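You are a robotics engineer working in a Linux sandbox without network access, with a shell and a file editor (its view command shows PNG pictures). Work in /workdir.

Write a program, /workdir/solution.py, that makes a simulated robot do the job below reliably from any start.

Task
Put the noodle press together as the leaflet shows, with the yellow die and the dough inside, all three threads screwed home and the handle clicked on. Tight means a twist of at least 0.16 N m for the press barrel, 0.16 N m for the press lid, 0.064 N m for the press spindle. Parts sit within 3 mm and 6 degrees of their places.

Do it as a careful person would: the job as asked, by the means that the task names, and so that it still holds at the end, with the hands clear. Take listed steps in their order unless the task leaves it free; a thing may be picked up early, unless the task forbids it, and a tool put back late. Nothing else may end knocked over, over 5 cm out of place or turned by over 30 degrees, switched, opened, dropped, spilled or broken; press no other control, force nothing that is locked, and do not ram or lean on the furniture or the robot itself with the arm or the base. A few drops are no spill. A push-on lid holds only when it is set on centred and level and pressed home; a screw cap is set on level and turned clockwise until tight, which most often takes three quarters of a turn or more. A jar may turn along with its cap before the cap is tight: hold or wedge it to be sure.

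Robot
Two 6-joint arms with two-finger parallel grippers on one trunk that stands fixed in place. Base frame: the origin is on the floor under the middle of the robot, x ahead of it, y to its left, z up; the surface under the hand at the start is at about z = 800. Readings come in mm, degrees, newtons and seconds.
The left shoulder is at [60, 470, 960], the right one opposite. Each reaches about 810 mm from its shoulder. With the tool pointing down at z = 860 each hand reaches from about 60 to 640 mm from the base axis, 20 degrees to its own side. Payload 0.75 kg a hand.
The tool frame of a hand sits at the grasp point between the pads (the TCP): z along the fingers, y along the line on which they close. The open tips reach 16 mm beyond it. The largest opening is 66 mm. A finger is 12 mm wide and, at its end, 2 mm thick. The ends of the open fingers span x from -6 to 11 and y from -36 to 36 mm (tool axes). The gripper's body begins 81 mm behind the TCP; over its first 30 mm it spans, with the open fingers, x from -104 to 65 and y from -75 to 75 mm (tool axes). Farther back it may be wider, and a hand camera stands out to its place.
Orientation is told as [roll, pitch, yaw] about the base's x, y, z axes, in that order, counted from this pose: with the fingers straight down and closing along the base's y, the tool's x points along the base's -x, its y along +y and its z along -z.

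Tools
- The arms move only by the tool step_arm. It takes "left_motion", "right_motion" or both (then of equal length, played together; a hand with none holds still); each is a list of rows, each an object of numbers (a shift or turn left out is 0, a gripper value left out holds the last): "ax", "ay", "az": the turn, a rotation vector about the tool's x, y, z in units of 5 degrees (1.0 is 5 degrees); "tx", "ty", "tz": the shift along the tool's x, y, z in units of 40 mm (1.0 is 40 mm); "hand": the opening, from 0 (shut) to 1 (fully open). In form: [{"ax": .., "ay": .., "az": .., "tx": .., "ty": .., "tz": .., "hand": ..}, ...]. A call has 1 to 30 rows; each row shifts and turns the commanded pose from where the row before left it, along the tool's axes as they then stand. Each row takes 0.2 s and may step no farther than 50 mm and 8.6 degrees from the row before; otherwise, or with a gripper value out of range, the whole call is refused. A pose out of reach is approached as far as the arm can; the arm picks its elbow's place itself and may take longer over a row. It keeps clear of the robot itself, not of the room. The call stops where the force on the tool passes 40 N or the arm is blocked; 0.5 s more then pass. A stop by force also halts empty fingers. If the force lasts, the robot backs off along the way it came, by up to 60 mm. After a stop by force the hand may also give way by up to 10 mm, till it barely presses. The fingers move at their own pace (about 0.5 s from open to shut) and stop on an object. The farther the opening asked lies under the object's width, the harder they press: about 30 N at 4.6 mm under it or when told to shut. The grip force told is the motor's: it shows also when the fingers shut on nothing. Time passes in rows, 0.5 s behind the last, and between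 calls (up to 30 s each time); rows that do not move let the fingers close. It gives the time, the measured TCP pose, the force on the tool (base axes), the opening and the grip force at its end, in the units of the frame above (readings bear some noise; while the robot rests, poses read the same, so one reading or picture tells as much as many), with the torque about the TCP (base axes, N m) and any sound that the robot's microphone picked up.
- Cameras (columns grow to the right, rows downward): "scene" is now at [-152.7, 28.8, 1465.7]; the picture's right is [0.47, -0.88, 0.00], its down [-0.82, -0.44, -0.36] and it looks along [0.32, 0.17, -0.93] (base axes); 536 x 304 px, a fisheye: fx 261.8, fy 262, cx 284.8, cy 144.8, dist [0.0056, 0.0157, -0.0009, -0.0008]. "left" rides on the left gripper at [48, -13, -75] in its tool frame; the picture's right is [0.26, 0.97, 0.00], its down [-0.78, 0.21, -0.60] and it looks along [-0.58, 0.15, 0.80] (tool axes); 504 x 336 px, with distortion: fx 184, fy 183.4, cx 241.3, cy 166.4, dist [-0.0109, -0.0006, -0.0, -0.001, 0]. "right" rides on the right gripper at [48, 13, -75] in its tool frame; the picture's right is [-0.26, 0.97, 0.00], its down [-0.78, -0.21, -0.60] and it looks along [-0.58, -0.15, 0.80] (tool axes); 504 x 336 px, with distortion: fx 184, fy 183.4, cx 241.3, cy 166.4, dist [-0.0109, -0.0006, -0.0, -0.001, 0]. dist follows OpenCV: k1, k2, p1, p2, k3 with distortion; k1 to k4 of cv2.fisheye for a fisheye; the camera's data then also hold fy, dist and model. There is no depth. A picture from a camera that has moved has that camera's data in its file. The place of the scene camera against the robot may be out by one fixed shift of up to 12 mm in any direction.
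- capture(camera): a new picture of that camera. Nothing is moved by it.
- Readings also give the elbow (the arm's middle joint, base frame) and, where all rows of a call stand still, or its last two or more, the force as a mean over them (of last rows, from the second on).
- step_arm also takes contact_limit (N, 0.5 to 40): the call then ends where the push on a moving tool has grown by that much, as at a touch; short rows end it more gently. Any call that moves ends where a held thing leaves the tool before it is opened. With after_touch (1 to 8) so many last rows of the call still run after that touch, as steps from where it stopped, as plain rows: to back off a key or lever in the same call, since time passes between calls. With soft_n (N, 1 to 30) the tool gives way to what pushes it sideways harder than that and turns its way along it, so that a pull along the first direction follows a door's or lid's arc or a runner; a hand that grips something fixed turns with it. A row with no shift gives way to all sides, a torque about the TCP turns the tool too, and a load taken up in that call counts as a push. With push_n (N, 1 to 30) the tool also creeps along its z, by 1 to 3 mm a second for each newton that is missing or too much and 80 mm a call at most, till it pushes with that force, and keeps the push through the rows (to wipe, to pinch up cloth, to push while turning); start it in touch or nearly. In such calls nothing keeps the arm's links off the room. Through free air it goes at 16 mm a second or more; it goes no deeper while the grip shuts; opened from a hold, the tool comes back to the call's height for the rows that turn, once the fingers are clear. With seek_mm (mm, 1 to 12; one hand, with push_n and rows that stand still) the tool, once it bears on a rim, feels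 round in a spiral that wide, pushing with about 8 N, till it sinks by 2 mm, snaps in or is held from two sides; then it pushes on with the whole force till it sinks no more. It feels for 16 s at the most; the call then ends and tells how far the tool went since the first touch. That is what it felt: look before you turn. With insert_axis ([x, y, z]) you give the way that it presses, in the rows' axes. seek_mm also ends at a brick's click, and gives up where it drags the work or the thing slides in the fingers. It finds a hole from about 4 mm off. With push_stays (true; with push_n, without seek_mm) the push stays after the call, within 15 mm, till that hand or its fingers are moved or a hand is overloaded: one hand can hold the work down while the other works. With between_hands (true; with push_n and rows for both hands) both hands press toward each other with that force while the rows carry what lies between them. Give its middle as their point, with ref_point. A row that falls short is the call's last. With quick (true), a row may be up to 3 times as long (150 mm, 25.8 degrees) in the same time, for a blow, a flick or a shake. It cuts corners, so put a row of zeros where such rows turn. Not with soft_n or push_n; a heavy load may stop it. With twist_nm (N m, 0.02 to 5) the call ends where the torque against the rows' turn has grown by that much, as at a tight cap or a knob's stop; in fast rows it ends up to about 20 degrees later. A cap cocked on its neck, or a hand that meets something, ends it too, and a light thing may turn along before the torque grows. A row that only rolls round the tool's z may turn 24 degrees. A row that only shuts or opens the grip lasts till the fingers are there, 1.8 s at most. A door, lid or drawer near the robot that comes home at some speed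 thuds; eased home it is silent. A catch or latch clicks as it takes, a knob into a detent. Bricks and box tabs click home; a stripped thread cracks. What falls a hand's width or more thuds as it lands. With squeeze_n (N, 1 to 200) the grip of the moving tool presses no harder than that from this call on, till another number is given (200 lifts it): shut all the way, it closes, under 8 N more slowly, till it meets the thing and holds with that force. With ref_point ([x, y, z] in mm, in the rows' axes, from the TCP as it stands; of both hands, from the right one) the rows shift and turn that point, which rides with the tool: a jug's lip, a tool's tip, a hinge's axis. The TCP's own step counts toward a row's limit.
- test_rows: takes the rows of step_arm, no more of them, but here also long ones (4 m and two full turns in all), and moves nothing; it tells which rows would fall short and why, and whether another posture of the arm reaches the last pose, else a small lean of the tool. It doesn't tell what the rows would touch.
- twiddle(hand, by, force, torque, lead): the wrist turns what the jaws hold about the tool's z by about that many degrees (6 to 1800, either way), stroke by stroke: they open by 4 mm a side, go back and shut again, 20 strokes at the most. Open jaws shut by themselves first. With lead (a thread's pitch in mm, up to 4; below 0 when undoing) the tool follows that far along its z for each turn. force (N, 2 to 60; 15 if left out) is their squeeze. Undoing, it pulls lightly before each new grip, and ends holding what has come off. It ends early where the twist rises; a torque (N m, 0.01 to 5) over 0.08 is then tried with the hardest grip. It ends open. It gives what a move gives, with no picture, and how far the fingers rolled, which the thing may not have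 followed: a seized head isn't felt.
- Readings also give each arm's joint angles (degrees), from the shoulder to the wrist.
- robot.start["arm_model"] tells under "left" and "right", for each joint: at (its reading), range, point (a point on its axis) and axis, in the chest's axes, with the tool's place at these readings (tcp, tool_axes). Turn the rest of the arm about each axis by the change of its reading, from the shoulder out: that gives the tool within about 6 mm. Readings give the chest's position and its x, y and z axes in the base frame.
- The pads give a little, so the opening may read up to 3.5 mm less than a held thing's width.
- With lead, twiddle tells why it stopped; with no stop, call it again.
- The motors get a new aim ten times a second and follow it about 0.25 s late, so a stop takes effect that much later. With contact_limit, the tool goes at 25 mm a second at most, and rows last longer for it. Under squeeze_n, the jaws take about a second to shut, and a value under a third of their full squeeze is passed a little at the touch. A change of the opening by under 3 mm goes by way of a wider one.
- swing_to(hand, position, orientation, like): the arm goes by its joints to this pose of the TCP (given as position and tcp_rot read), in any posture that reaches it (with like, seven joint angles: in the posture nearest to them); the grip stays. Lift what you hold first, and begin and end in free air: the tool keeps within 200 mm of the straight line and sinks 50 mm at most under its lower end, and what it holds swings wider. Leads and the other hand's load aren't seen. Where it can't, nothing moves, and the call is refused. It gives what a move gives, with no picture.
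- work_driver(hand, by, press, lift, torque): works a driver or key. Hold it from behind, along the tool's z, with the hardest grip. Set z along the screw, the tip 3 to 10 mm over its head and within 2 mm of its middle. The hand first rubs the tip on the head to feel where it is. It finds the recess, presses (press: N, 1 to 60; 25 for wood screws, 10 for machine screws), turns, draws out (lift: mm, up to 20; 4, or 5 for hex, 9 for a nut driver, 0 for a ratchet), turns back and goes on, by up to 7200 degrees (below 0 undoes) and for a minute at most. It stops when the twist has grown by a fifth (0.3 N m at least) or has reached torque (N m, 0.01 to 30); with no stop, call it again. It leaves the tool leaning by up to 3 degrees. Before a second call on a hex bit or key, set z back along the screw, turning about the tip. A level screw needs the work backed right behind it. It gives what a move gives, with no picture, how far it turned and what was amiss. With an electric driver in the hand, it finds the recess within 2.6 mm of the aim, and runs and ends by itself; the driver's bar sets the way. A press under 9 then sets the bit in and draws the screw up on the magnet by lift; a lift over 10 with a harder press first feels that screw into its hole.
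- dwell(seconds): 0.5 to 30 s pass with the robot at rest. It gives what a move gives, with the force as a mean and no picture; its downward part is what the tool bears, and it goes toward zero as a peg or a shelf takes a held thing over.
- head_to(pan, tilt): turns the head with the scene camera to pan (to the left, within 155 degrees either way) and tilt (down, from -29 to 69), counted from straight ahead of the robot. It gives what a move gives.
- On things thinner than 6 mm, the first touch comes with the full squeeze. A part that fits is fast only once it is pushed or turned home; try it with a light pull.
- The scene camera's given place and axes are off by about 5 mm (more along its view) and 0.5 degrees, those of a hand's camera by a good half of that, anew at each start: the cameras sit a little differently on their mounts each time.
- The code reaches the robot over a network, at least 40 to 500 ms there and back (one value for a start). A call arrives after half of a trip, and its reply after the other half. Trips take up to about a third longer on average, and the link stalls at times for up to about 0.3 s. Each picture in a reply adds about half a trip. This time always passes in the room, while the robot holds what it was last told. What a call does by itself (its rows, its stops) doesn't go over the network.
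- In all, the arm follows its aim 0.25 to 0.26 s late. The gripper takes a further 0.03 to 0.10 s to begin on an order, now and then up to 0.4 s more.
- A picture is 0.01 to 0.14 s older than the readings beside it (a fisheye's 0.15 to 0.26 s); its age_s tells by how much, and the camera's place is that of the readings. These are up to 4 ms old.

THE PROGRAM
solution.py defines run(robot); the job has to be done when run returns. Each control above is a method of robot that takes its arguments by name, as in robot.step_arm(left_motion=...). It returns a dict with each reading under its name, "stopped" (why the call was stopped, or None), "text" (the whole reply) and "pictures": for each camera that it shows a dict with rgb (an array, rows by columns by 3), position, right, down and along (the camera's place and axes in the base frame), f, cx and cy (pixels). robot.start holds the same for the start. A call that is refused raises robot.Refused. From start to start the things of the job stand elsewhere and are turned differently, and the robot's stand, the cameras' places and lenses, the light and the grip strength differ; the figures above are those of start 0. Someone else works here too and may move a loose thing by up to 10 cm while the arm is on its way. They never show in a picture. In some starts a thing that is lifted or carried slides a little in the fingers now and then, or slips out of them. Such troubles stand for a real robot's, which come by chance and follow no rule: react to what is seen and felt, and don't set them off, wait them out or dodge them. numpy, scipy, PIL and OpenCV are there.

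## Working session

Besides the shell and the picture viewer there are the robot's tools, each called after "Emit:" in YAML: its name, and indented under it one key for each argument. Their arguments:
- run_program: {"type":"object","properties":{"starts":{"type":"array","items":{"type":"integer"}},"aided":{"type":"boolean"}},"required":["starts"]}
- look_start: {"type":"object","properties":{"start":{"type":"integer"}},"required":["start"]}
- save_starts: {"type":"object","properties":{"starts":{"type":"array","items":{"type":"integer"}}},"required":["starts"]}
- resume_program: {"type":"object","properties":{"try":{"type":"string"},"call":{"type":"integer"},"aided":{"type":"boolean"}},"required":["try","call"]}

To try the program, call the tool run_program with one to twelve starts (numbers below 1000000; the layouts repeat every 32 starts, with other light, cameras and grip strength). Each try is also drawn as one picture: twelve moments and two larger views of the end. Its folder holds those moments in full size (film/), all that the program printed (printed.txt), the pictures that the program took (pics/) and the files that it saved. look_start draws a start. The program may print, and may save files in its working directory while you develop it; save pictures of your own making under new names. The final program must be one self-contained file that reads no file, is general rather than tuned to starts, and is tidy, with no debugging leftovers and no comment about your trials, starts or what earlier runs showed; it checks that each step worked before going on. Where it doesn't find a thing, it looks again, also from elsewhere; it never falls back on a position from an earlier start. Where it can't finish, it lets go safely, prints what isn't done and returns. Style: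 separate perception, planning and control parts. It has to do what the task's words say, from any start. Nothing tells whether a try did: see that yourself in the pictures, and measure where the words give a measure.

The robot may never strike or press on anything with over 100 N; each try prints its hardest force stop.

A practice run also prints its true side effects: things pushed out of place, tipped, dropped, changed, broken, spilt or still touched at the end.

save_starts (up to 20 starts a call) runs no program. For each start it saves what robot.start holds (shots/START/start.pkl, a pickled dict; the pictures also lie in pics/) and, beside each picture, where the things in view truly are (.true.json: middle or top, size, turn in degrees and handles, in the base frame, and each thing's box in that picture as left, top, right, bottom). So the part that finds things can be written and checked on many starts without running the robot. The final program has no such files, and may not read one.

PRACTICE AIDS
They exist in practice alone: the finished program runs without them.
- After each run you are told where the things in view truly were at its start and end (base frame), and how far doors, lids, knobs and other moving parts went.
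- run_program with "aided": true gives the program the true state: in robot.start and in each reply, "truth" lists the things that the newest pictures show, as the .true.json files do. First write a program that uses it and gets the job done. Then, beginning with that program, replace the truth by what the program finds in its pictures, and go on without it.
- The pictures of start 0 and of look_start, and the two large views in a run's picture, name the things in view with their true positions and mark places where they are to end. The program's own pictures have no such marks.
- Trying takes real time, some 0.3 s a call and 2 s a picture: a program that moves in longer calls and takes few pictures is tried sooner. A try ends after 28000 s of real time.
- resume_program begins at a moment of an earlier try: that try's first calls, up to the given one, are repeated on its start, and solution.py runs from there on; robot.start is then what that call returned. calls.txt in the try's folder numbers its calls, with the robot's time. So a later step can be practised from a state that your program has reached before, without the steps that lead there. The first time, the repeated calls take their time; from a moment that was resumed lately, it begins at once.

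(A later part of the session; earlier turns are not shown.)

```bash
cd /workdir; sed -n '/> carry_out spindle/,/PRINT 79[23]/p' runs/037_start164/log.txt | sed 's/ T \[[^]]*\]//; s/; the commanded.*//; s/ (.* hand): the force on the tool changed by as much as was asked//; s/ at\[.*//' | cut -c1-170 | grep -v '^route\|^examine\|^refine\|^dragging' | tail -52
```

```text
  #535 1131.5 step {'left_mo': 7} [293.6, 169.5, 1137.7] [1.4, 8.1, 0.3] F [-2.0, 3.4, -3.4] o 65.7 0.1  
  #536 capture left 148
find spindle s0.26 [321.7 229.7 805.2] t93 T[299 -28  11] t83 y-175 z-809 cpu67.8
  #537 1164.7 step {'left_mo': 12} [266.8, 473.0, 1131.3] [1.6, 0.1, -0.2] F [1.7, 0.5, 2.4] o 65.7 0.1  
  #538 1167.7 step {'right_m': 9} [296.9, -370.4, 1001.9] [30.3, -16.2, -1.2] F [2.2, -0.9, 1.1] o 66.0 0.1  
  #539 capture right 149
  #540 1172.4 step {'right_m': 16} [551.7, -407.0, 1001.4] [4.9, -34.9, 72.7] F [-4.6, 0.4, -1.0] o 66.0 0.1  
  #541 capture right 150
  #542 1176.1 step {'right_m': 12} [339.8, -166.8, 1003.4] [-19.1, -23.8, 97.7] F [3.1, 2.6, 0.6] o 66.0 0.2  
  #543 capture right 151
  #544 1179.8 step {'right_m': 12} [554.0, -175.9, 1012.4] [-22.5, -26.1, 117.0] F [-5.7, -2.0, -1.4] o 66.0 0.0  
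  #545 capture right 152
  #546 1186.0 step {'right_m': 26} [270.6, -459.1, 1127.6] [5.7, 0.1, -5.7] F [1.7, -0.1, 1.2] o 66.0 0.1  
  #547 1189.2 step {'left_mo': 10} [313.8, 294.9, 991.7] [-21.2, -18.1, -22.6] F [-0.2, 1.0, 2.1] o 65.7 0.2  
  #548 capture left 153
  #549 1193.2 step {'left_mo': 13} [532.8, 301.2, 990.8] [-22.6, -17.3, -39.2] F [-4.8, 0.0, -1.5] o 65.7 0.0  
  #550 capture left 154
  #551 1197.2 step {'left_mo': 13} [306.6, 510.9, 991.2] [-22.7, -17.7, -22.9] F [2.5, 0.6, 0.6] o 65.7 0.2  
  #552 capture left 155
  #553 1203.1 step {'left_mo': 23} [549.3, 518.1, 997.4] [21.6, -17.5, -123.5] F [-5.1, -1.1, -0.9] o 65.7 0.1  
  #554 capture left 156
  #555 1206.5 step {'left_mo': 11} [305.6, 691.2, 1002.1] [23.0, -17.8, -94.5] F [1.2, 3.4, 0.0] o 65.7 0.1  
  #556 capture left 157
  #557 1213.7 step {'left_mo': 29} [555.3, 440.8, 979.2] [-47.2, 6.1, 169.5] F [-4.1, 1.6, -0.9] o 65.7 0.2  
  #558 capture left 158
find spindle s0.28 [224.3 723.1 810.7] t91 T[299 -28  11] t83 y-175 z-809 cpu78.2
__init__ edge 292.0 cpu0.5
PRINT 1213.7 spindle: the spindle is not to be seen
Traceback (most recent call last):
  File "solution.py", line 2268, in attempt
    action(*arguments)
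    ~~~~~~^^^^^^^^^^^^
  File "solution.py", line 2692, in w
    t=time.process_time(); r=fn(*a,**k); t=time.process_time()-t
                             ~~^^^^^^^^
  File "solution.py", line 2301, in carry_out
    hand = self.fetch(step)
  File "solution.py", line 2320, in fetch
    self.body.search(part)
    ~~~~~~~~~~~~~~~~^^^^^^
  File "solution.py", line 2197, in search
    raise Missing(f"the {part.name} is not to be seen")
<run_path>.Missing: the spindle is not to be seen

> recover 
  #559 1244.9 dwel {'seconds': 0.5} [557.3, 440.9, 979.3] [-47.3, 6.2, 169.6] F [-0.5, 0.5, -0.2] o 65.7 0.1  
  #560 1246.1 step {'left_mo': 3} [551.9, 422.4, 1000.2] [-47.5, 6.1, 169.6] F [0.4, 0.1, -2.3] o 65.7 0.1  
  #561 1246.9 step {'left_mo': 1} [551.8, 422.6, 1001.2] [-47.5, 6.3, 169.6] F [2.9, -1.1, -1.6] o 65.7 0.2  
  #562 1253.8 step {'left_mo': 30} [361.2, 485.1, 1108.0] [9.1, 14.1, -55.5] F [2.2, -0.4, 0.9] o 65.7 0.1  
  #563 1256.2 step {'left_mo': 9} [265.5, 475.8, 1130.6] [1.9, -0.7, -0.7] F [1.7, 0.4, 1.9] o 65.7 0.0  
PRINT 1256.2 Not done: spindle, handle
END t 1256.2 cpu 797.286232563
```

```bash
cd /workdir; sed -n '/> screw spindle/,/PRINT 123[45]/p' runs/037_start166/log.txt | sed 's/; the commanded.*//; s/ (.* hand): the force on the tool changed by as much as was asked//; s/ at\[.*//' | cut -c1-190 | grep '^stroke\|^track\|twist\|^find_on\|PRINT\|^>' | head -50
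```

```text
> screw spindle t=1067.4 cpu=288
track spindle d[ 0.5 -0.5 -1. ] T[ 407  185 1033] t0 y161 z187 
  #521 1096.1 step {'left_mo': 30, 'twist_n': 0.1} [406.7, 181.7, 1065.2] [1.7, 0.3, -163.9] F [-1.8, 1.4, 1.7] T [0.2, 0.18, 0.02] o 24.4 23.4  
track spindle d[ 0.1 -0.6  0.3] T[ 407  185 1030] t0 y-89 z184 
  #530 1111.9 step {'left_mo': 30, 'twist_n': 0.1} [407.3, 181.9, 1061.3] [1.6, 0.4, -163.7] F [0.5, 1.5, 0.1] T [0.09, -0.04, 0.03] o 24.9 24.1  
track spindle d[-0.2  0.1  0. ] T[ 407  185 1026] t0 y20 z180 
  #537 1126.0 step {'left_mo': 30, 'twist_n': 0.1} [407.5, 182.5, 1056.8] [1.9, 0.2, -163.6] F [2.2, -1.4, 3.7] T [0.17, 0.18, -0.03] o 24.6 24.2  
track spindle d[ 0.1  0.1 -0.3] T[ 407  185 1023] t0 y128 z177 
  #545 1140.9 step {'left_mo': 30, 'twist_n': 0.1} [407.1, 181.8, 1055.1] [1.9, 0.5, -163.7] F [0.9, -0.4, 4.5] T [0.23, 0.21, 0.05] o 24.4 23.9  
track spindle d[0.2 0.  0. ] T[ 407  185 1019] t0 y-120 z173 
  #553 1154.8 step {'left_mo': 30, 'twist_n': 0.1} [406.5, 181.9, 1051.8] [1.4, -1.6, -106.5] F [-1.0, 0.9, 2.0] T [0.02, -0.07, -0.1] o 24.9 23.8 stopped in row 25 (left hand): the torque g
track spindle d[ 0.3 -0.4  0.2] T[ 408  185 1017] t0 y50 z171 
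  #567 1183.8 step {'left_mo': 30, 'twist_n': 0.16} [406.0, 180.7, 1052.4] [-1.7, 1.1, 66.1] F [2.4, -0.4, 5.0] T [0.14, 0.16, -0.03] o 24.9 23.9 stopped in row 24 (left hand): the torque gr
find_on_press spindle s0.73 sh0.88 [  0.1  -0.7 172.1] t0.1 T[ 408  185 1016] t0 y28 z170 
PRINT 1186.4 spindle: it binds before it is home
> recover 
> carry_out spindle t=1191.1 cpu=293
find_on_press spindle s0.72 sh0.87 [  0.2   0.8 172.5] t0.7 T[ 408  185 1016] t0 y28 z170 
> screw spindle t=1191.1 cpu=294
track spindle d[ 0.5 -0.5 -1.7] T[ 408  185 1016] t0 y28 z170 
  #589 1209.3 step {'left_mo': 30, 'twist_n': 0.1} [406.2, 180.3, 1052.2] [-1.4, 1.8, 85.2] F [0.7, -0.5, 4.0] T [0.05, -0.02, -0.16] o 24.9 24.0 stopped in row 2 (left hand): the torque gre
track spindle d[ 0.1 -0.  -0.4] T[ 408  185 1016] t0 y33 z170 
  #603 1232.2 step {'left_mo': 30, 'twist_n': 0.16} [406.1, 180.2, 1051.2] [-1.2, 1.3, 70.7] F [2.5, -1.4, 5.8] T [0.15, 0.16, -0.02] o 24.4 24.2 stopped in row 19 (left hand): the torque gr
find_on_press spindle s0.72 sh0.88 [  0.3  -0.2 171.1] t0.5 T[ 408  185 1016] t0 y26 z170 
PRINT 1235.0 spindle: it binds before it is home
> screw spindle t=1239.6 cpu=298
track spindle d[ 0.2 -0.6 -0.9] T[ 408  185 1016] t0 y26 z170 
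  #622 1254.5 step {'left_mo': 30, 'twist_n': 0.1} [406.4, 182.2, 1050.8] [-1.1, 1.6, 85.1] F [0.5, -0.3, 3.7] T [0.04, -0.01, -0.16] o 24.9 23.7 stopped in row 2 (left hand): the torque gre
track spindle d[ 0.3  0.  -0.5] T[ 408  185 1016] t0 y33 z170 
  #638 1279.2 step {'left_mo': 30, 'twist_n': 0.16} [406.2, 181.1, 1051.2] [-1.5, 1.5, 70.9] F [1.2, -2.0, 5.0] T [0.16, 0.27, 0.01] o 24.4 23.9 stopped in row 19 (left hand): the torque gre
find_on_press spindle s0.70 sh0.90 [  0.2  -0.1 173.4] t0.6 T[ 408  185 1016] t0 y26 z170 
PRINT 1281.8 spindle: it binds before it is home
> recover 
> carry_out spindle t=1286.4 cpu=302
find_on_press spindle s0.73 sh0.88 [  0.1   0.2 171.8] t0.6 T[ 408  185 1016] t0 y26 z170 
> screw spindle t=1286.4 cpu=303
track spindle d[ 0.1 -0.2 -1. ] T[ 408  185 1016] t0 y26 z170 
  #658 1303.1 step {'left_mo': 30, 'twist_n': 0.1} [406.3, 180.7, 1052.0] [-1.1, 1.6, 85.9] F [0.1, 0.0, -0.2] T [-0.04, -0.14, -0.14] o 25.2 23.9 stopped in row 2 (left hand): the torque gr
track spindle d[ 0.3 -0.3 -0.7] T[ 408  185 1016] t0 y28 z170 
  #675 1322.2 step {'left_mo': 30, 'twist_n': 0.16} [406.5, 179.6, 1052.4] [-1.4, 2.0, 86.2] F [2.4, -1.4, 4.6] T [0.08, 0.23, -0.04] o 25.2 24.3 stopped in row 4 (left hand): the torque gre
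find_on_press spindle s0.73 sh0.88 [  0.2  -0.2 171.7] t0.2 T[ 408  185 1016] t0 y27 z170 
PRINT 1324.8 spindle: it binds before it is home
> recover 
> carry_out spindle t=1329.4 cpu=306
find_on_press spindle s0.74 sh0.86 [ -0.1   0.4 171.5] t0.3 T[ 408  185 1016] t0 y27 z170 
> screw spindle t=1329.4 cpu=307
track spindle d[-0.1 -0.3 -0.9] T[ 408  185 1016] t0 y27 z170 
  #697 1346.8 step {'left_mo': 30, 'twist_n': 0.1} [406.0, 178.4, 1052.4] [-0.7, 1.6, 85.1] F [2.1, -2.8, 2.9] T [0.13, 0.0, -0.04] o 24.4 24.2 stopped in row 2 (left hand): the torque grew 
track spindle d[ 0.  -0.5 -0.4] T[ 408  185 1016] t0 y28 z170 
  #713 1365.5 step {'left_mo': 30, 'twist_n': 0.16} [406.6, 181.3, 1051.3] [-0.7, 1.6, 86.0] F [1.7, -1.9, 5.5] T [0.15, 0.14, -0.03] o 25.2 24.0 stopped in row 4 (left hand): the torque gre
```

```bash
cd /workdir; ls runs | tail -15; cat dev/s; cat dev/f; cat src/g_job.py
```

```text
036_start162
036_start163
036_start168
037_start164
037_start165
037_start166
037_start167
037_start169
037_start170
037_start171
037_start172
037_start173
037_start174
037_start175
037_start190
#!/bin/bash
# s RUN FROM TO [n]: log between two patterns, without calls
/workdir/dev/l $1 ${W:-150} | sed -n "/$2/,/$3/p" | grep -v '^ *#\|^bears\|^> release\|^> recover' | sed 's/ cpu[0-9.=]*//' | head -${4:-60}
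#!/bin/bash
W=${W:-135} /workdir/dev/s "$1" "$2" "$3" 2000 | grep -v '^find_press\|^refine pick n3\|^sight rel\|^@[0-9]* find_press\|track\|^stroke\|^lowest_level\|^__init__' | head -${4:-60}


# ======================================================================================
# The job
# ======================================================================================

CROSS = np.array([(1, 0), (-1, 0), (0, 1), (0, -1)])


class Job:
    """Goes through the leaflet, checks each step, and tries it again if it failed."""
    ATTEMPTS = 10

    def __init__(self, robot):
        self.robot, self.body = robot, Body(robot)
        self.scene, self.calibration = self.body.scene, self.body.calibration
        self.planner = Planner(self.scene, {side: hand.reach for side, hand in self.body.hands.items()})
        self.done = []
        self.troubled = False

    def work(self):
        if self.attempt("survey", self.body.survey):
            for step in STEPS:
                if not self.attempt(step.part.name, self.carry_out, step):
                    break
                self.done.append(step)
        self.attempt("clearing the hands", self.let_go)

    def attempt(self, name, action, *arguments):
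        """Tries an action till it works; whatever goes wrong, the hands back off before anything else is done."""
        left = self.ATTEMPTS
        while left > 0:
            try:
                if self.troubled:
                    self.troubled = False
                    self.recover()
                action(*arguments)
                return True
            except Exception as trouble:
                print(f"{name}: {trouble}")
                self.troubled = True
                left -= 3 if isinstance(trouble, Missing) else 1
        return False

    def recover(self):
        """Notes what was lost from the hands and backs them off."""
        reply = self.robot.dwell(seconds=0.5)
        for hand in sorted(map(self.body.hands.get, sorted(self.body.out)), key=lambda hand: hand.load is not None):
            hand.read(reply)
            if hand.load and hand.opening < 3:
                self.scene.note_loss(hand.load.part, hand.tool @ hand.load.pose)
                hand.load = None
            if hand.load:
                hand.withdraw(30 * Z)
            else:
                hand.withdraw(-30 * hand.tool[:3, 2])
                hand.open_to(MAX_OPENING)

    def let_go(self):
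        hand = self.body.busy_hand()
        if hand.load:
            self.put_down(hand)
        self.body.park()

    def carry_out(self, step):
        hand = self.body.busy_hand()
        if step.part not in self.scene.fitted:
            if not hand.load:
                self.make_room(step)
                hand = self.fetch(step)
                if step.part in (DIE, LID, SPINDLE):        # the last chance before a thread; the part may have been in the way
                    self.make_room(step, gain=4)
            if changes_hands(step.part, inv(hand.load.pose)):
                hand = self.hand_over(step, self.body.hand(hand.side))
            self.set_on(step, self.body.hand(hand.side))
        self.check_seat(step, hand)
        if step.thread:
            self.screw(step)
        if step.part is HANDLE and not any(hand.snapped for hand in self.body.hands.values()):
            self.click(step)

    # ---- fetching ----

    def fetch(self, step):
        """Gets a part into a hand that can set it on, if need be by way of a better place on the counter."""
        part, searched = step.part, False
        for _ in range(7):
            if part not in self.scene.places:
                self.body.search(part)
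            hand = self.body.hand("left" if part.middle(self.scene.places[part])[1] > -20 else "right")
            views = self.body.inspect(hand, part)
            if not views:
                continue
            cost, grasp, direct = self.planner.fetching(step)
            if cost > 9 and not searched:
                self.body.search(part)
                searched = True
            elif grasp is None:
                self.planner.stuck.add(part)
                raise Trouble("there is no way to grasp it")
            else:
                hand = self.body.hand(grasp.side)
                self.take(hand, part, grasp, views)
                del self.scene.places[part]
                hand.withdraw(50 * Z)
                self.check_load(hand, hand.look())
                if direct or changes_hands(part, grasp.grip.tool):
                    return hand
                self.put_down(hand)
        raise Trouble("it does not get into the hand as it should")

    def hand_over(self, step, giver):
        """Passes a part that is held from below to the other hand, which takes it from above; gives that hand."""
        giver.load.refusals += 1
        if giver.load.refusals > 3 or not (plan := self.planner.handing(step, giver.side, giver.load)):
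            self.put_down(giver)
            raise Trouble("the other hand cannot take it")
        tool, grasp = plan
        taker = self.body.hands[grasp.side]
        self.body.reach(giver, tool)
        self.check_load(giver, giver.look())
        grasp.where = giver.tool @ giver.load.pose @ grasp.where
        self.body.out.add(taker.side)
        self.body.reach(taker, grasp.tool @ shift(z=-OUTLOOK))
        view = taker.look()
        grasp.where = find_in_other_hand(view, step.part, grasp.where).pose
        self.take(taker, step.part, grasp, [view])
        self.release(giver)
        self.check_load(self.body.hand(taker.side), taker.look())
        return taker

    def take(self, hand, part, grasp, views):
        screens = self.scene.things(part)
        hand.open_to(grasp.opening)
        self.body.reach(hand, grasp.tool @ shift(z=-self.planner.standoff(grasp)))
        view = hand.look()
        near = refine([view], part.solids, grasp.where, (6, 6, 6, 2, 2, 2), (6, 4, 3, 2, 1, 0.8), screens)
        if near.score < part.sure:
            raise Trouble("it is no longer where it was")
        fit = refine(views + [view], part.solids, near.pose, (5, 5, 5, 4, 4, 4), (3, 2, 1.5, 1, 0.8), screens, slack=3)
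        grasp.where = levelled(part, fit.pose)
        if not hand.approach(grasp.tool, 4.5 if tilt(grasp.where) < 60 else 6):
            self.planner.blocked.append(grasp.tool)
            raise Trouble("the fingers met something on the way to it")
        self.scene.elusive.add(part)
        self.close_on(hand, grasp)
        self.scene.elusive.remove(part)
        held = inv(hand.tool) @ grasp.where
        hand.load = Load(part, shift(y=-(held @ grasp.grip.tool @ PINCH)[1, 3]) @ held, grasp.grip.width, grasp.where)

    def close_on(self, hand, grasp):
        hand.open_to(0)
        if not -5 < hand.opening - grasp.grip.width < 3:
            self.planner.blocked.append(grasp.tool)
            hand.open_to(grasp.opening)
            raise Trouble("the fingers did not close on it as they should")

    def check_load(self, hand, view):
        """Makes sure that the part is still in the hand, and sees how it sits there."""
        if hand.opening < 3:
            raise Trouble("it slipped out of the fingers")
        fit = refit_held(view, hand.load.part, hand.tool, hand.load.pose, self.scene.things())
        if fit.score > 0.25:
            hand.load.pose = fit.pose

    def release(self, hand):
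        hand.open_to(hand.load.width + 6)
        hand.load = None
        hand.withdraw(-STANDOFF * hand.tool[:3, 2])

    def put_down(self, hand):
        load = hand.load
        where = self.planner.resting_place(hand.side, load)
        self.body.reach(hand, shift(z=30) @ where @ inv(load.pose))
        self.check_load(hand, hand.look())
        self.planner.relayed.append((load.part, where[:3, 3]))
        if self.lower(hand, where, 12, -26) < -18:
            raise Trouble("there is nothing to put it down on")
        self.scene.places[load.part] = hand.tool @ load.pose
        self.release(hand)

    def lower(self, hand, where, free, end, within=np.inf):
        """Brings the held part down till it touches, from free to end above a pose, centred over it to within that much.

        Gives how high above that pose it ends.
        """
        def miss():
            return (hand.tool @ hand.load.pose - where)[:3, 3]

        def tool(height):
            return pose(where[:3, 2] * height) @ where @ inv(hand.load.pose)

        for _ in range(4):
            hand.slide(tool(free), 6)
            hand.load.caught |= hand.force[2] < -10
            if hand.load.caught or norm(np.cross(miss(), where[:3, 2])) < within:
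                break
        hand.feel(tool(end), -where[:3, 2], 4)
        if hand.opening < 3:
            raise Trouble("it slipped out of the fingers")
        return miss()[2]

    # ---- setting on ----

    def sight(self, hand, refit=True):
        """Looks at the press, and at the part in the hand if there is one; gives the press's fit."""
        view = hand.look()
        self.calibration.loosen_stand(0.7, 0.3)
        if hand.load and refit:
            self.check_load(hand, view)
        return self.body.sight_press(hand, view)

    def come_to(self, hand, tool_at):
        """Brings the hand to tool_at(the press's pose), by way of a good look at the press; gives that pose."""
        tool = tool_at(self.scene.stand)
        for outlook in islice(self.planner.outlooks(hand.side, tool, hand.opening, hand.load), 3):
            if self.body.go(hand, hand.reach.joints(outlook)) and (press := self.sight(hand)).score:
                if not np.allclose(outlook, tool):
                    self.body.reach(hand, tool_at(press.pose))
                    press = self.sight(hand)
                return press.pose
        self.body.find_stand()
        raise Trouble("the press is not where it was")

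    def line_up(self, step, hand):
        """Holds the part over the press; gives the press's pose and the part's turn against it."""
        load = hand.load
        for _ in range(3):
            stand, held = self.scene.stand, load.pose
            _, where = self.planner.setting_on(hand.side, step, inv(held), load.width)
            if where is None:
                self.put_down(hand)
                raise Trouble("it cannot be set on the way it is held")
            spin = pose(rotation=inv(stand) @ where)
            seat = self.come_to(hand, lambda press: press @ shift(z=step.hover) @ spin @ inv(load.pose))
            if norm(seat[:3, 3] - stand[:3, 3]) < 12 and angle_between(held[:3, 2], load.pose[:3, 2]) < 8:
                hand.slide(seat @ shift(z=step.rim + 9) @ spin @ inv(load.pose), 8, rest=1)
                return self.sight(hand, refit=not step.inside).pose, spin
        raise Trouble("it does not line up with the press")

    def set_on(self, step, hand):
        seat, spin = self.line_up(step, hand)
        if not (self.find_hole if step.shallow else self.insert)(step, hand, seat, spin):
            hand.load.refusals += 1
            if hand.load.refusals > 1:      # it may sit otherwise in the fingers than it looks
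                hand.withdraw(30 * Z)
                self.put_down(hand)
            raise Trouble("it does not go on")
        self.scene.fitted[step.part] = shift(z=step.rest) @ spin
        self.release(hand)

    def probe(self, step, hand, target, aim, end):
        """Lowers the part by touch, aimed ahead of and beside a pose; gives the press's pose and the part's on it."""
        sideways = unit(hand.tool[:3, 1] * [1, 1, 0])
        self.lower(hand, pose(aim[0] * np.cross(sideways, Z) + aim[1] * sideways) @ target, step.rim + 4, end, 0.9)
        return self.seen_on(step, hand)

    def seen_on(self, step, hand):
        seat = self.sight(hand, refit=not step.inside).pose
        return seat, inv(seat) @ hand.tool @ hand.load.pose

    def insert(self, step, hand, seat, spin):
        """If the part lands on the rim, it is aimed anew, then a little beside, and at last it feels round."""
        lowest = self.planner.lowest_level(step, seat @ spin, inv(hand.load.pose), hand.load.width)
        for attempt, aim in enumerate([(0, 0)] * 2 + (2.5 * CROSS).tolist() + [None, (0, 0)]):
            if aim is None:
                hand.press(4, seek_mm=6)
                seat, where = self.seen_on(step, hand)
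            else:
                seat, where = self.probe(step, hand, seat @ spin, aim, lowest - 6 * (lowest <= step.rest))
            if step.has_gone_on(where, attempt):
                if step.inside and where[2, 3] < lowest - 1.5:
                    hand.withdraw((lowest - where[2, 3]) * Z)
                return True
        return False

    def find_hole(self, step, hand, seat, spin):
        """For a part that goes on too little to see it: it has to get lower than on the rim, or catch in its thread."""
        def level(q):
            return (self.calibration.tool(hand.side, q) @ PINCH)[2, 3]

        on_rim, depth = None, step.rim - step.rest
        for attempt, aim in enumerate([(0, 0)] * 2 + (1.6 * CROSS).tolist() + [(0, 0)] + (3 * CROSS).tolist()):
            if on_rim is None:
                seat, _ = self.probe(step, hand, seat @ spin, (0, 8), step.rest - 7)
                on_rim = hand.touch
            seat, where = self.probe(step, hand, seat @ spin, aim, step.rest - 7)
            drop = level(on_rim) - level(hand.touch)
            sunk = hand.load.caught or drop > max(0.75 * depth - 0.2 * attempt, 1.6)
            if sunk and norm(where[:2, 3]) < 5 and where[2, 3] > step.rest - 5.5:
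                return True
            on_rim = hand.touch if drop < 0.8 else None
        return False

    def measure(self, step, hand):
        """The fit of a part on the press, in the stand's frame; if it looks amiss, it is looked at from elsewhere."""
        target, views = apply(self.scene.stand, (step.rim + step.part.height / 3) * Z), []
        for distance in (0, 170, 220):
            view = self.body.view(hand, target, distance, 15 if step.inside else 50, views[1:]) if distance else hand.look()
            if view is not None:
                views.append(view)
                self.calibration.loosen_stand(0.7, 0.5)
                fit = self.scene.find_on_press(step, view, self.body.sight_press(hand, view).pose)
                if step.holds(fit):
                    break
        return fit

    def check_seat(self, step, hand):
        """Makes sure that a part sits centred and upright on the press; gives its level."""
        fit = self.measure(step, hand)
        if not step.holds(fit):
            self.scene.places[step.part] = self.scene.stand @ fit.pose
            del self.scene.fitted[step.part]
            raise Trouble("it does not sit right on the press")
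        self.scene.fitted[step.part] = shift(z=fit.pose[2, 3]) @ turn(Z, heading(fit.pose[:3, 0]))
        return fit.pose[2, 3]

    # ---- fastening ----

    def screw(self, step):
        """Runs a part down its thread till it binds and tightens it slowly; it has to be home by then."""
        part, thread, hand = step.part, step.thread, self.body.hand("left")
        sunk = self.scene.fitted[part][2, 3] < step.home + 3
        bound = self.turn(step, hand, part.grips[0], 8.4, thread.binding)
        if part is BARREL and sunk and not bound:       # only its wrong end slips over the thread
            self.scene.places[part] = part.upended(self.scene.stand @ self.scene.fitted.pop(part))
            raise Trouble("it is upside down")
        if not (bound and self.turn(step, hand, thread.wrench, 1, thread.tight)):
            raise Trouble("it does not get tight")
        fit = self.measure(step, hand)
        if (fit.pose if step.holds(fit) else self.scene.fitted[part])[2, 3] > step.home + 0.8 * thread.pitch:
            raise Trouble("it binds before it is home")
        self.scene.fitted[part] = shift(z=step.home)
        self.scene.fast.append(part)

    def turn(self, step, hand, grip, pace, twist):
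        """Turns a part stroke by stroke, at pace degrees a row; True if it met that twist."""
        grasp = self.planner.turning(step.part, grip)
        if grasp is None:
            raise Trouble("the hand does not get over it to turn it")
        self.reach_round(hand, grasp)
        for _ in range(10):
            self.centre(step, hand, grasp)
            self.close_on(hand, grasp)
            hand.bear_down(2)
            turned = hand.roll(30 * pace, pace, step.thread.pitch, twist_nm=twist)
            bound = "torque" in str(hand.reply["stopped"])
            hand.open_to(grasp.opening)
            grasp.where = shift(z=-step.thread.pitch * turned / 360) @ grasp.where
            self.scene.fitted[step.part] = shift(z=np.clip(grasp.where[2, 3] - COUNTER, step.home, step.rest))
            if bound:
                break
            hand.roll(-turned)
        hand.withdraw(STANDOFF * Z)
        self.calibration.loosen_stand(1.5, 1.5)
        return bound

    def centre(self, step, hand, grasp):
        """Brings the open fingers evenly round a part on its thread."""
        grasp.where = self.scene.track(step.part, hand.look(), grasp.where)
        if grasp.where is None:
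            raise Trouble("it is not between the fingers")
        for _ in range(3):
            if norm(offset(grasp.tool, hand.tool)[:3] / [1, 1, 2]) > 1:
                hand.slide(grasp.tool, 4)

    def click(self, step):
        top = self.scene.stand @ shift(z=self.scene.fitted[HANDLE][2, 3] + HANDLE.height)
        _, (side, tool) = self.planner.pressing(top)
        hand, on_stand = self.body.hand(side), inv(self.scene.stand) @ tool
        hand.open_to(0)
        tool = self.come_to(hand, lambda press: shift(z=25) @ press @ on_stand) @ on_stand
        hand.slide(shift(z=8) @ tool, 8)
        hand.slide(shift(z=-4) @ tool, 4, contact_limit=4)
        for force in (10, 18, 28):
            hand.press(force, rows=8)
            if hand.snapped:
                break
        hand.withdraw(35 * Z)
        hand.open_to(MAX_OPENING)
        if self.check_seat(step, hand) > step.home + 2:
            raise Trouble("it has not clicked on")

    def make_room(self, step, gain=1.5):
        """Slides the press with a free hand to where the arms work clearly better on it, or off a part that it covers."""
        handhold = BARREL if BARREL in self.scene.fast else STAND
        sides = [side for side, hand in self.body.hands.items() if not hand.load]
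        for _ in range(2):
            if step.part is BARREL or not (plan := self.planner.dragging(handhold, sides, gain)):
                break
            grasp, way = plan
            hand = self.body.hand(grasp.side)
            self.reach_round(hand, grasp)
            self.close_on(hand, grasp)
            self.calibration.set_stand(pose(hand.drag(way)) @ self.scene.stand, 5, 4)
            hand.open_to(grasp.opening)
            hand.withdraw(-STANDOFF * hand.tool[:3, 2])
            if not self.sight(hand).score:
                self.body.calibrate(hand)

    def reach_round(self, hand, grasp):
        """Brings the open fingers round a part of the press."""
        on_stand = inv(self.scene.stand) @ grasp.where

        def poised(press):
            grasp.where = press @ on_stand
            return grasp.tool @ shift(z=-self.planner.standoff(grasp))

        hand.open_to(grasp.opening)
        grasp.where = self.come_to(hand, poised) @ on_stand
        if not hand.approach(grasp.tool):
            raise Trouble("the fingers met something on the way to it")


def run(robot):
    job = Job(robot)
    job.work()
    missing = [step.part.name for step in STEPS if step not in job.done]
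    print("Not done: " + ", ".join(missing) if missing else "The press is put together.")
```

```bash
cd /workdir; dev/s 037_start164 '> set_on spindle' 'PRINT 79' 70; echo ......; grep -n "> set_on spindle" -A90 runs/037_start164/log.txt | grep '^[0-9]*-  #' | cut -c1-210 | head -60
```

```text
> set_on spindle t=747.1
@92 refit_held spindle s0.73 sh0.95 d[-0.5 0.1 0.2 0.1 0.2 -0] [357.8 124.9 1057.6] t1 T[359 127 1058] t1 y126 z212 
find_press s0.84 sh0.78 d[0.5 -0.6 0.2 0 0.2 -0]
sight rel[-4.8 0.8 211.5] t0.8
@93 refit_held spindle s0.73 sh0.95 d[-0.2 -0.1 0.1 -0.1 0.1 -0] [357.3 119 1047.1] t0 T[359 121 1047] t0 y126 z201 
find_press s0.85 sh0.76 d[0.1 0.3 0.5 0.1 0.2 -0]
sight rel[0.7 0.6 200.8] t0.3
lower 188.8 (to 180) miss[-0.9 -2] touch[348.4 123.8 1057.7] 
@94 refit_held spindle s0.68 sh0.92 d[1.9 0.5 0 0.4 -1.5 0] [349.2 124.3 1034.7] t2 T[350 127 1035] t2 y127 z189 
find_press s0.82 sh0.76 d[0.1 0.2 0.2 0.1 0.1 0]
sight rel[-4.9 -6.7 188.6] t1.6
lower 191.8 (to 180) miss[-0.8 -0.3] touch[357.3 119 1059.6] 
@95 refit_held spindle s0.72 sh0.95 d[-1.1 -0.3 0 -0.2 0.9 -0] [357.1 120 1038] t1 T[358 123 1038] t1 y127 z192 
find_press s0.83 sh0.76 d[-0.3 0 0.7 0.2 0.2 0]
sight rel[0 0 191.5] t0.8
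lower 188.1 (to 180) miss[-2 -2.1] touch[354.5 119.1 1057.4] 
@96 refit_held spindle s0.67 sh0.93 d[1.3 -0.4 0.3 -0.3 -1.1 0] [355.2 119.7 1034.6] t2 T[357 123 1035] t4 y128 z188 
find_press s0.83 sh0.76 d[0.3 0 0.5 0.2 0.1 -0]
sight rel[-0.1 -0.3 188.3] t1.5
@97 find_press s0.84 sh0.84 d[0.2 0.2 0.4 0.1 0.2 -0]
find_on_press spindle s0.15 sh0.94 [-0.4 0.1 165.6] t1.3 T[299 -28 11] t83 y-175 z-810 
@98 find_press s0.83 sh0.45 d[0 -0.5 0.1 -0.1 -0.1 0.2]
find_on_press spindle s0.01 sh0.70 [-0.8 0.1 168.7] t2.6 T[299 -28 11] t83 y-175 z-809 
@99 find_press s0.78 sh0.56 d[-1.1 -0.2 -1.2 0.2 -0.1 -0.5]
find_on_press spindle s0.00 sh0.81 [0 0 167.4] t1.8 T[299 -28 11] t83 y-175 z-809 
PRINT 793.4 spindle: it does not sit right on the press
......
586-  #385 755.6 step {'left_mo': 30} [300.9, 169.3, 1098.2] [-1.7, 0.2, 5.0] F [2.7, -4.4, 1.8] T [0.1, 0.01, 0.02] o 24.7 32.5  
587-  #386 759.2 step {'left_mo': 15} [361.6, 128.4, 1090.8] [-2.0, 5.7, 57.5] F [-2.3, 3.3, -4.0] T [-0.04, -0.06, 0.04] o 24.7 33.2  
588-  #387 capture left 92
592-  #388 761.1 step {'left_mo': 3} [360.5, 122.3, 1080.0] [-2.1, 4.9, 57.1] F [1.6, 0.4, 0.2] T [0.07, 0.11, -0.03] o 24.7 33.0  
593-  #389 capture left 93
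597-  #390 762.9 step {'left_mo': 2} [354.6, 128.3, 1071.6] [-1.6, 4.8, 57.2] F [4.6, -4.5, 0.1] T [0.07, 0.04, 0.0] o 24.7 32.9  
598-  #391 764.6 step {'left_mo': 5, 'contact': 4} [352.8, 129.2, 1068.0] [-2.8, 5.0, 56.9] F [1.6, -0.6, 4.0] T [0.08, 0.09, 0.0] o 24.7 33.6 stopped in row 5 (left hand): the force on the tool changed by as m
599-  #392 765.4 step {'left_mo': 1} [352.0, 128.0, 1067.9] [-3.3, 5.1, 56.6] F [-0.3, 0.1, 12.9] T [0.24, 0.25, -0.04] o 24.7 33.1  
600-  #393 766.2 step {'left_mo': 1} [351.9, 127.9, 1068.0] [-3.3, 5.1, 56.6] F [-1.8, 2.7, 8.1] T [0.03, 0.0, -0.01] o 24.7 33.5  
603-  #394 capture left 94
607-  #395 767.9 step {'left_mo': 2} [357.6, 124.1, 1067.5] [-1.5, 6.2, 56.9] F [-3.9, 3.6, -2.1] T [-0.01, -0.06, 0.0] o 24.7 32.9  
608-  #396 768.7 step {'left_mo': 1} [360.9, 122.7, 1071.1] [-1.8, 6.1, 57.0] F [-3.4, 3.3, -3.1] T [-0.1, -0.03, 0.01] o 24.7 33.5  
609-  #397 770.0 step {'left_mo': 5, 'contact': 4} [360.8, 123.4, 1069.8] [-1.7, 6.1, 57.0] F [-2.7, 3.6, -4.5] T [-0.09, -0.1, 0.04] o 24.7 32.5 stopped in row 2 (left hand): the force on the tool changed by a
610-  #398 771.0 step {'left_mo': 2} [361.0, 123.2, 1069.4] [-1.8, 6.1, 57.0] F [2.9, -2.4, 1.1] T [0.1, 0.07, -0.01] o 24.7 33.0  
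611-  #399 771.8 step {'left_mo': 1} [360.6, 123.4, 1070.5] [-1.7, 6.1, 56.9] F [-1.8, 2.0, -2.8] T [-0.08, -0.07, 0.0] o 24.7 32.9  
614-  #400 capture left 95
618-  #401 773.3 step {'left_mo': 1} [360.2, 122.0, 1072.8] [-2.2, 5.4, 56.9] F [-0.7, 0.3, -3.7] T [-0.11, -0.08, 0.0] o 24.7 32.5  
619-  #402 774.1 step {'left_mo': 1} [360.6, 123.1, 1074.0] [-2.2, 5.2, 57.2] F [2.1, -2.3, 0.0] T [-0.06, 0.01, 0.0] o 24.7 32.4  
620-  #403 775.0 step {'left_mo': 1} [360.0, 122.5, 1073.3] [-2.1, 5.4, 57.2] F [1.9, -2.6, 0.2] T [0.11, 0.0, -0.01] o 24.7 32.9  
621-  #404 775.7 step {'left_mo': 1} [361.0, 124.5, 1069.6] [-1.7, 5.3, 57.3] F [3.2, -3.1, 0.9] T [0.11, 0.08, 0.0] o 24.7 32.8  
622-  #405 777.0 step {'left_mo': 4, 'contact': 4} [360.2, 125.1, 1067.7] [-2.1, 5.4, 57.1] F [2.0, -2.4, 6.5] T [0.25, 0.19, -0.02] o 24.7 33.2 stopped in row 3 (left hand): the force on the tool changed by as
623-  #406 777.8 step {'left_mo': 1} [358.2, 123.3, 1067.4] [-2.8, 5.6, 56.6] F [1.8, -2.3, 9.5] T [0.17, 0.17, 0.01] o 24.6 32.7  
624-  #407 778.6 step {'left_mo': 1} [358.1, 123.3, 1067.4] [-2.9, 5.6, 56.6] F [-0.1, -1.5, 5.3] T [-0.11, -0.01, 0.01] o 24.7 33.3  
627-  #408 capture left 96
632-  #409 780.3 step {'left_mo': 1} [357.8, 123.8, 1067.4] [-2.8, 5.5, 56.1] F [0.3, -0.9, 0.8] T [-0.12, -0.05, 0.02] o 31.7 0.1  {'heard': 'thud'}
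633-  #410 781.7 step {'left_mo': 4} [358.1, 131.3, 1113.2] [-2.9, 5.5, 56.4] F [-3.8, 2.8, -3.7] T [-0.04, -0.12, 0.01] o 31.7 0.0  {'heard': 'thud'}
634-  #411 capture left 97
638-  #412 788.3 step {'left_mo': 21} [310.5, 121.8, 1098.3] [0.9, -32.2, 10.0] F [1.8, -4.2, 2.3] T [0.09, 0.06, 0.02] o 31.7 0.0  
639-  #413 capture left 98
642-  #414 793.4 step {'left_mo': 15} [314.7, 195.3, 1128.0] [2.9, -30.6, -51.9] F [1.8, -2.3, 1.1] T [0.11, 0.03, 0.0] o 31.7 0.1  
643-  #415 capture left 99
648-  #416 795.4 dwel {'seconds': 0.5} [314.6, 195.4, 1127.9] [2.9, -30.6, -51.9] F [1.4, -2.7, 2.1] T [0.09, 0.07, 0.0] o 31.7 0.0  
649-  #417 796.6 step {'left_mo': 3} [305.1, 207.3, 1151.9] [2.9, -30.3, -51.9] F [0.9, -0.7, -1.3] T [-0.08, -0.08, 0.02] o 31.7 0.0  
650-  #418 797.6 step {'left_mo': 1} [304.2, 207.3, 1153.5] [2.6, -30.6, -51.8] F [0.6, -1.0, 0.1] T [0.06, 0.07, 0.03] o 65.7 0.0  
652-  #419 800.8 step {'left_mo': 8} [333.4, 174.5, 1143.5] [2.2, -13.9, -50.5] F [-2.3, 2.8, -2.7] T [-0.11, -0.02, 0.0] o 65.7 0.1  
653-  #420 capture left 100
654-  #421 806.7 step {'left_mo': 20} [320.3, 116.3, 1105.8] [-12.8, -11.8, 60.9] F [-2.2, 1.1, -0.4] T [0.03, 0.05, -0.03] o 65.7 0.1  
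655-  #422 capture left 101
658-  #423 815.8 step {'left_mo': 20} [266.8, 475.4, 1130.1] [1.1, -0.4, -0.3] F [1.6, 0.9, 1.2] T [-0.04, -0.07, -0.03] o 65.7 0.1  
659-  #424 head_to {'pan': 8, 'tilt': 46}
660-  #425 818.0 dwel {'seconds': 0.5} [266.5, 475.1, 1129.9] [1.1, -0.3, -0.3] F [1.6, 0.0, 0.4] T [-0.05, -0.06, 0.01] o 65.7 0.0  
661-  #426 capture scene 102
662-  #427 820.1 step {'right_m': 6} [291.8, -410.8, 1137.5] [3.7, 12.2, -5.2] F [-2.4, -1.5, -3.3] T [-0.01, -0.09, 0.0] o 66.0 0.1  
663-  #428 capture right 103
664-  #429 822.7 step {'right_m': 8} [285.7, -411.4, 1138.3] [7.0, -20.2, -8.0] F [2.1, 0.0, 2.6] T [0.01, 0.11, 0.04] o 66.0 0.1  
665-  #430 capture right 104
666-  #431 825.8 step {'right_m': 11} [285.0, -168.5, 1131.8] [3.0, -16.7, -6.7] F [-1.6, -3.3, -2.6] T [0.11, 0.0, 0.03] o 66.0 0.0  
667-  #432 capture right 105
668-  #433 828.2 step {'right_m': 7} [290.6, -166.7, 1139.5] [2.1, 13.7, -5.4] F [-3.1, -3.2, -3.3] T [0.04, -0.11, -0.07] o 66.0 0.1  
669-  #434 capture right 106
670-  #435 831.6 step {'right_m': 12} [271.6, -458.3, 1130.7] [5.4, 0.5, -6.1] F [1.8, 0.7, 2.2] T [0.01, 0.1, -0.01] o 66.0 0.1  
671-  #436 833.6 step {'left_mo': 6} [294.5, 425.1, 1136.4] [2.6, 10.6, 0.1] F [-2.1, 1.7, -2.5] T [0.04, -0.14, 0.01] o 65.7 0.0  
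672-  #437 capture left 107
673-  #438 836.1 step {'left_mo': 8} [287.7, 425.1, 1147.9] [2.1, -23.3, -0.8] F [1.3, -0.1, 2.8] T [0.0, 0.13, 0.04] o 65.7 0.0  
674-  #439 capture left 108
```

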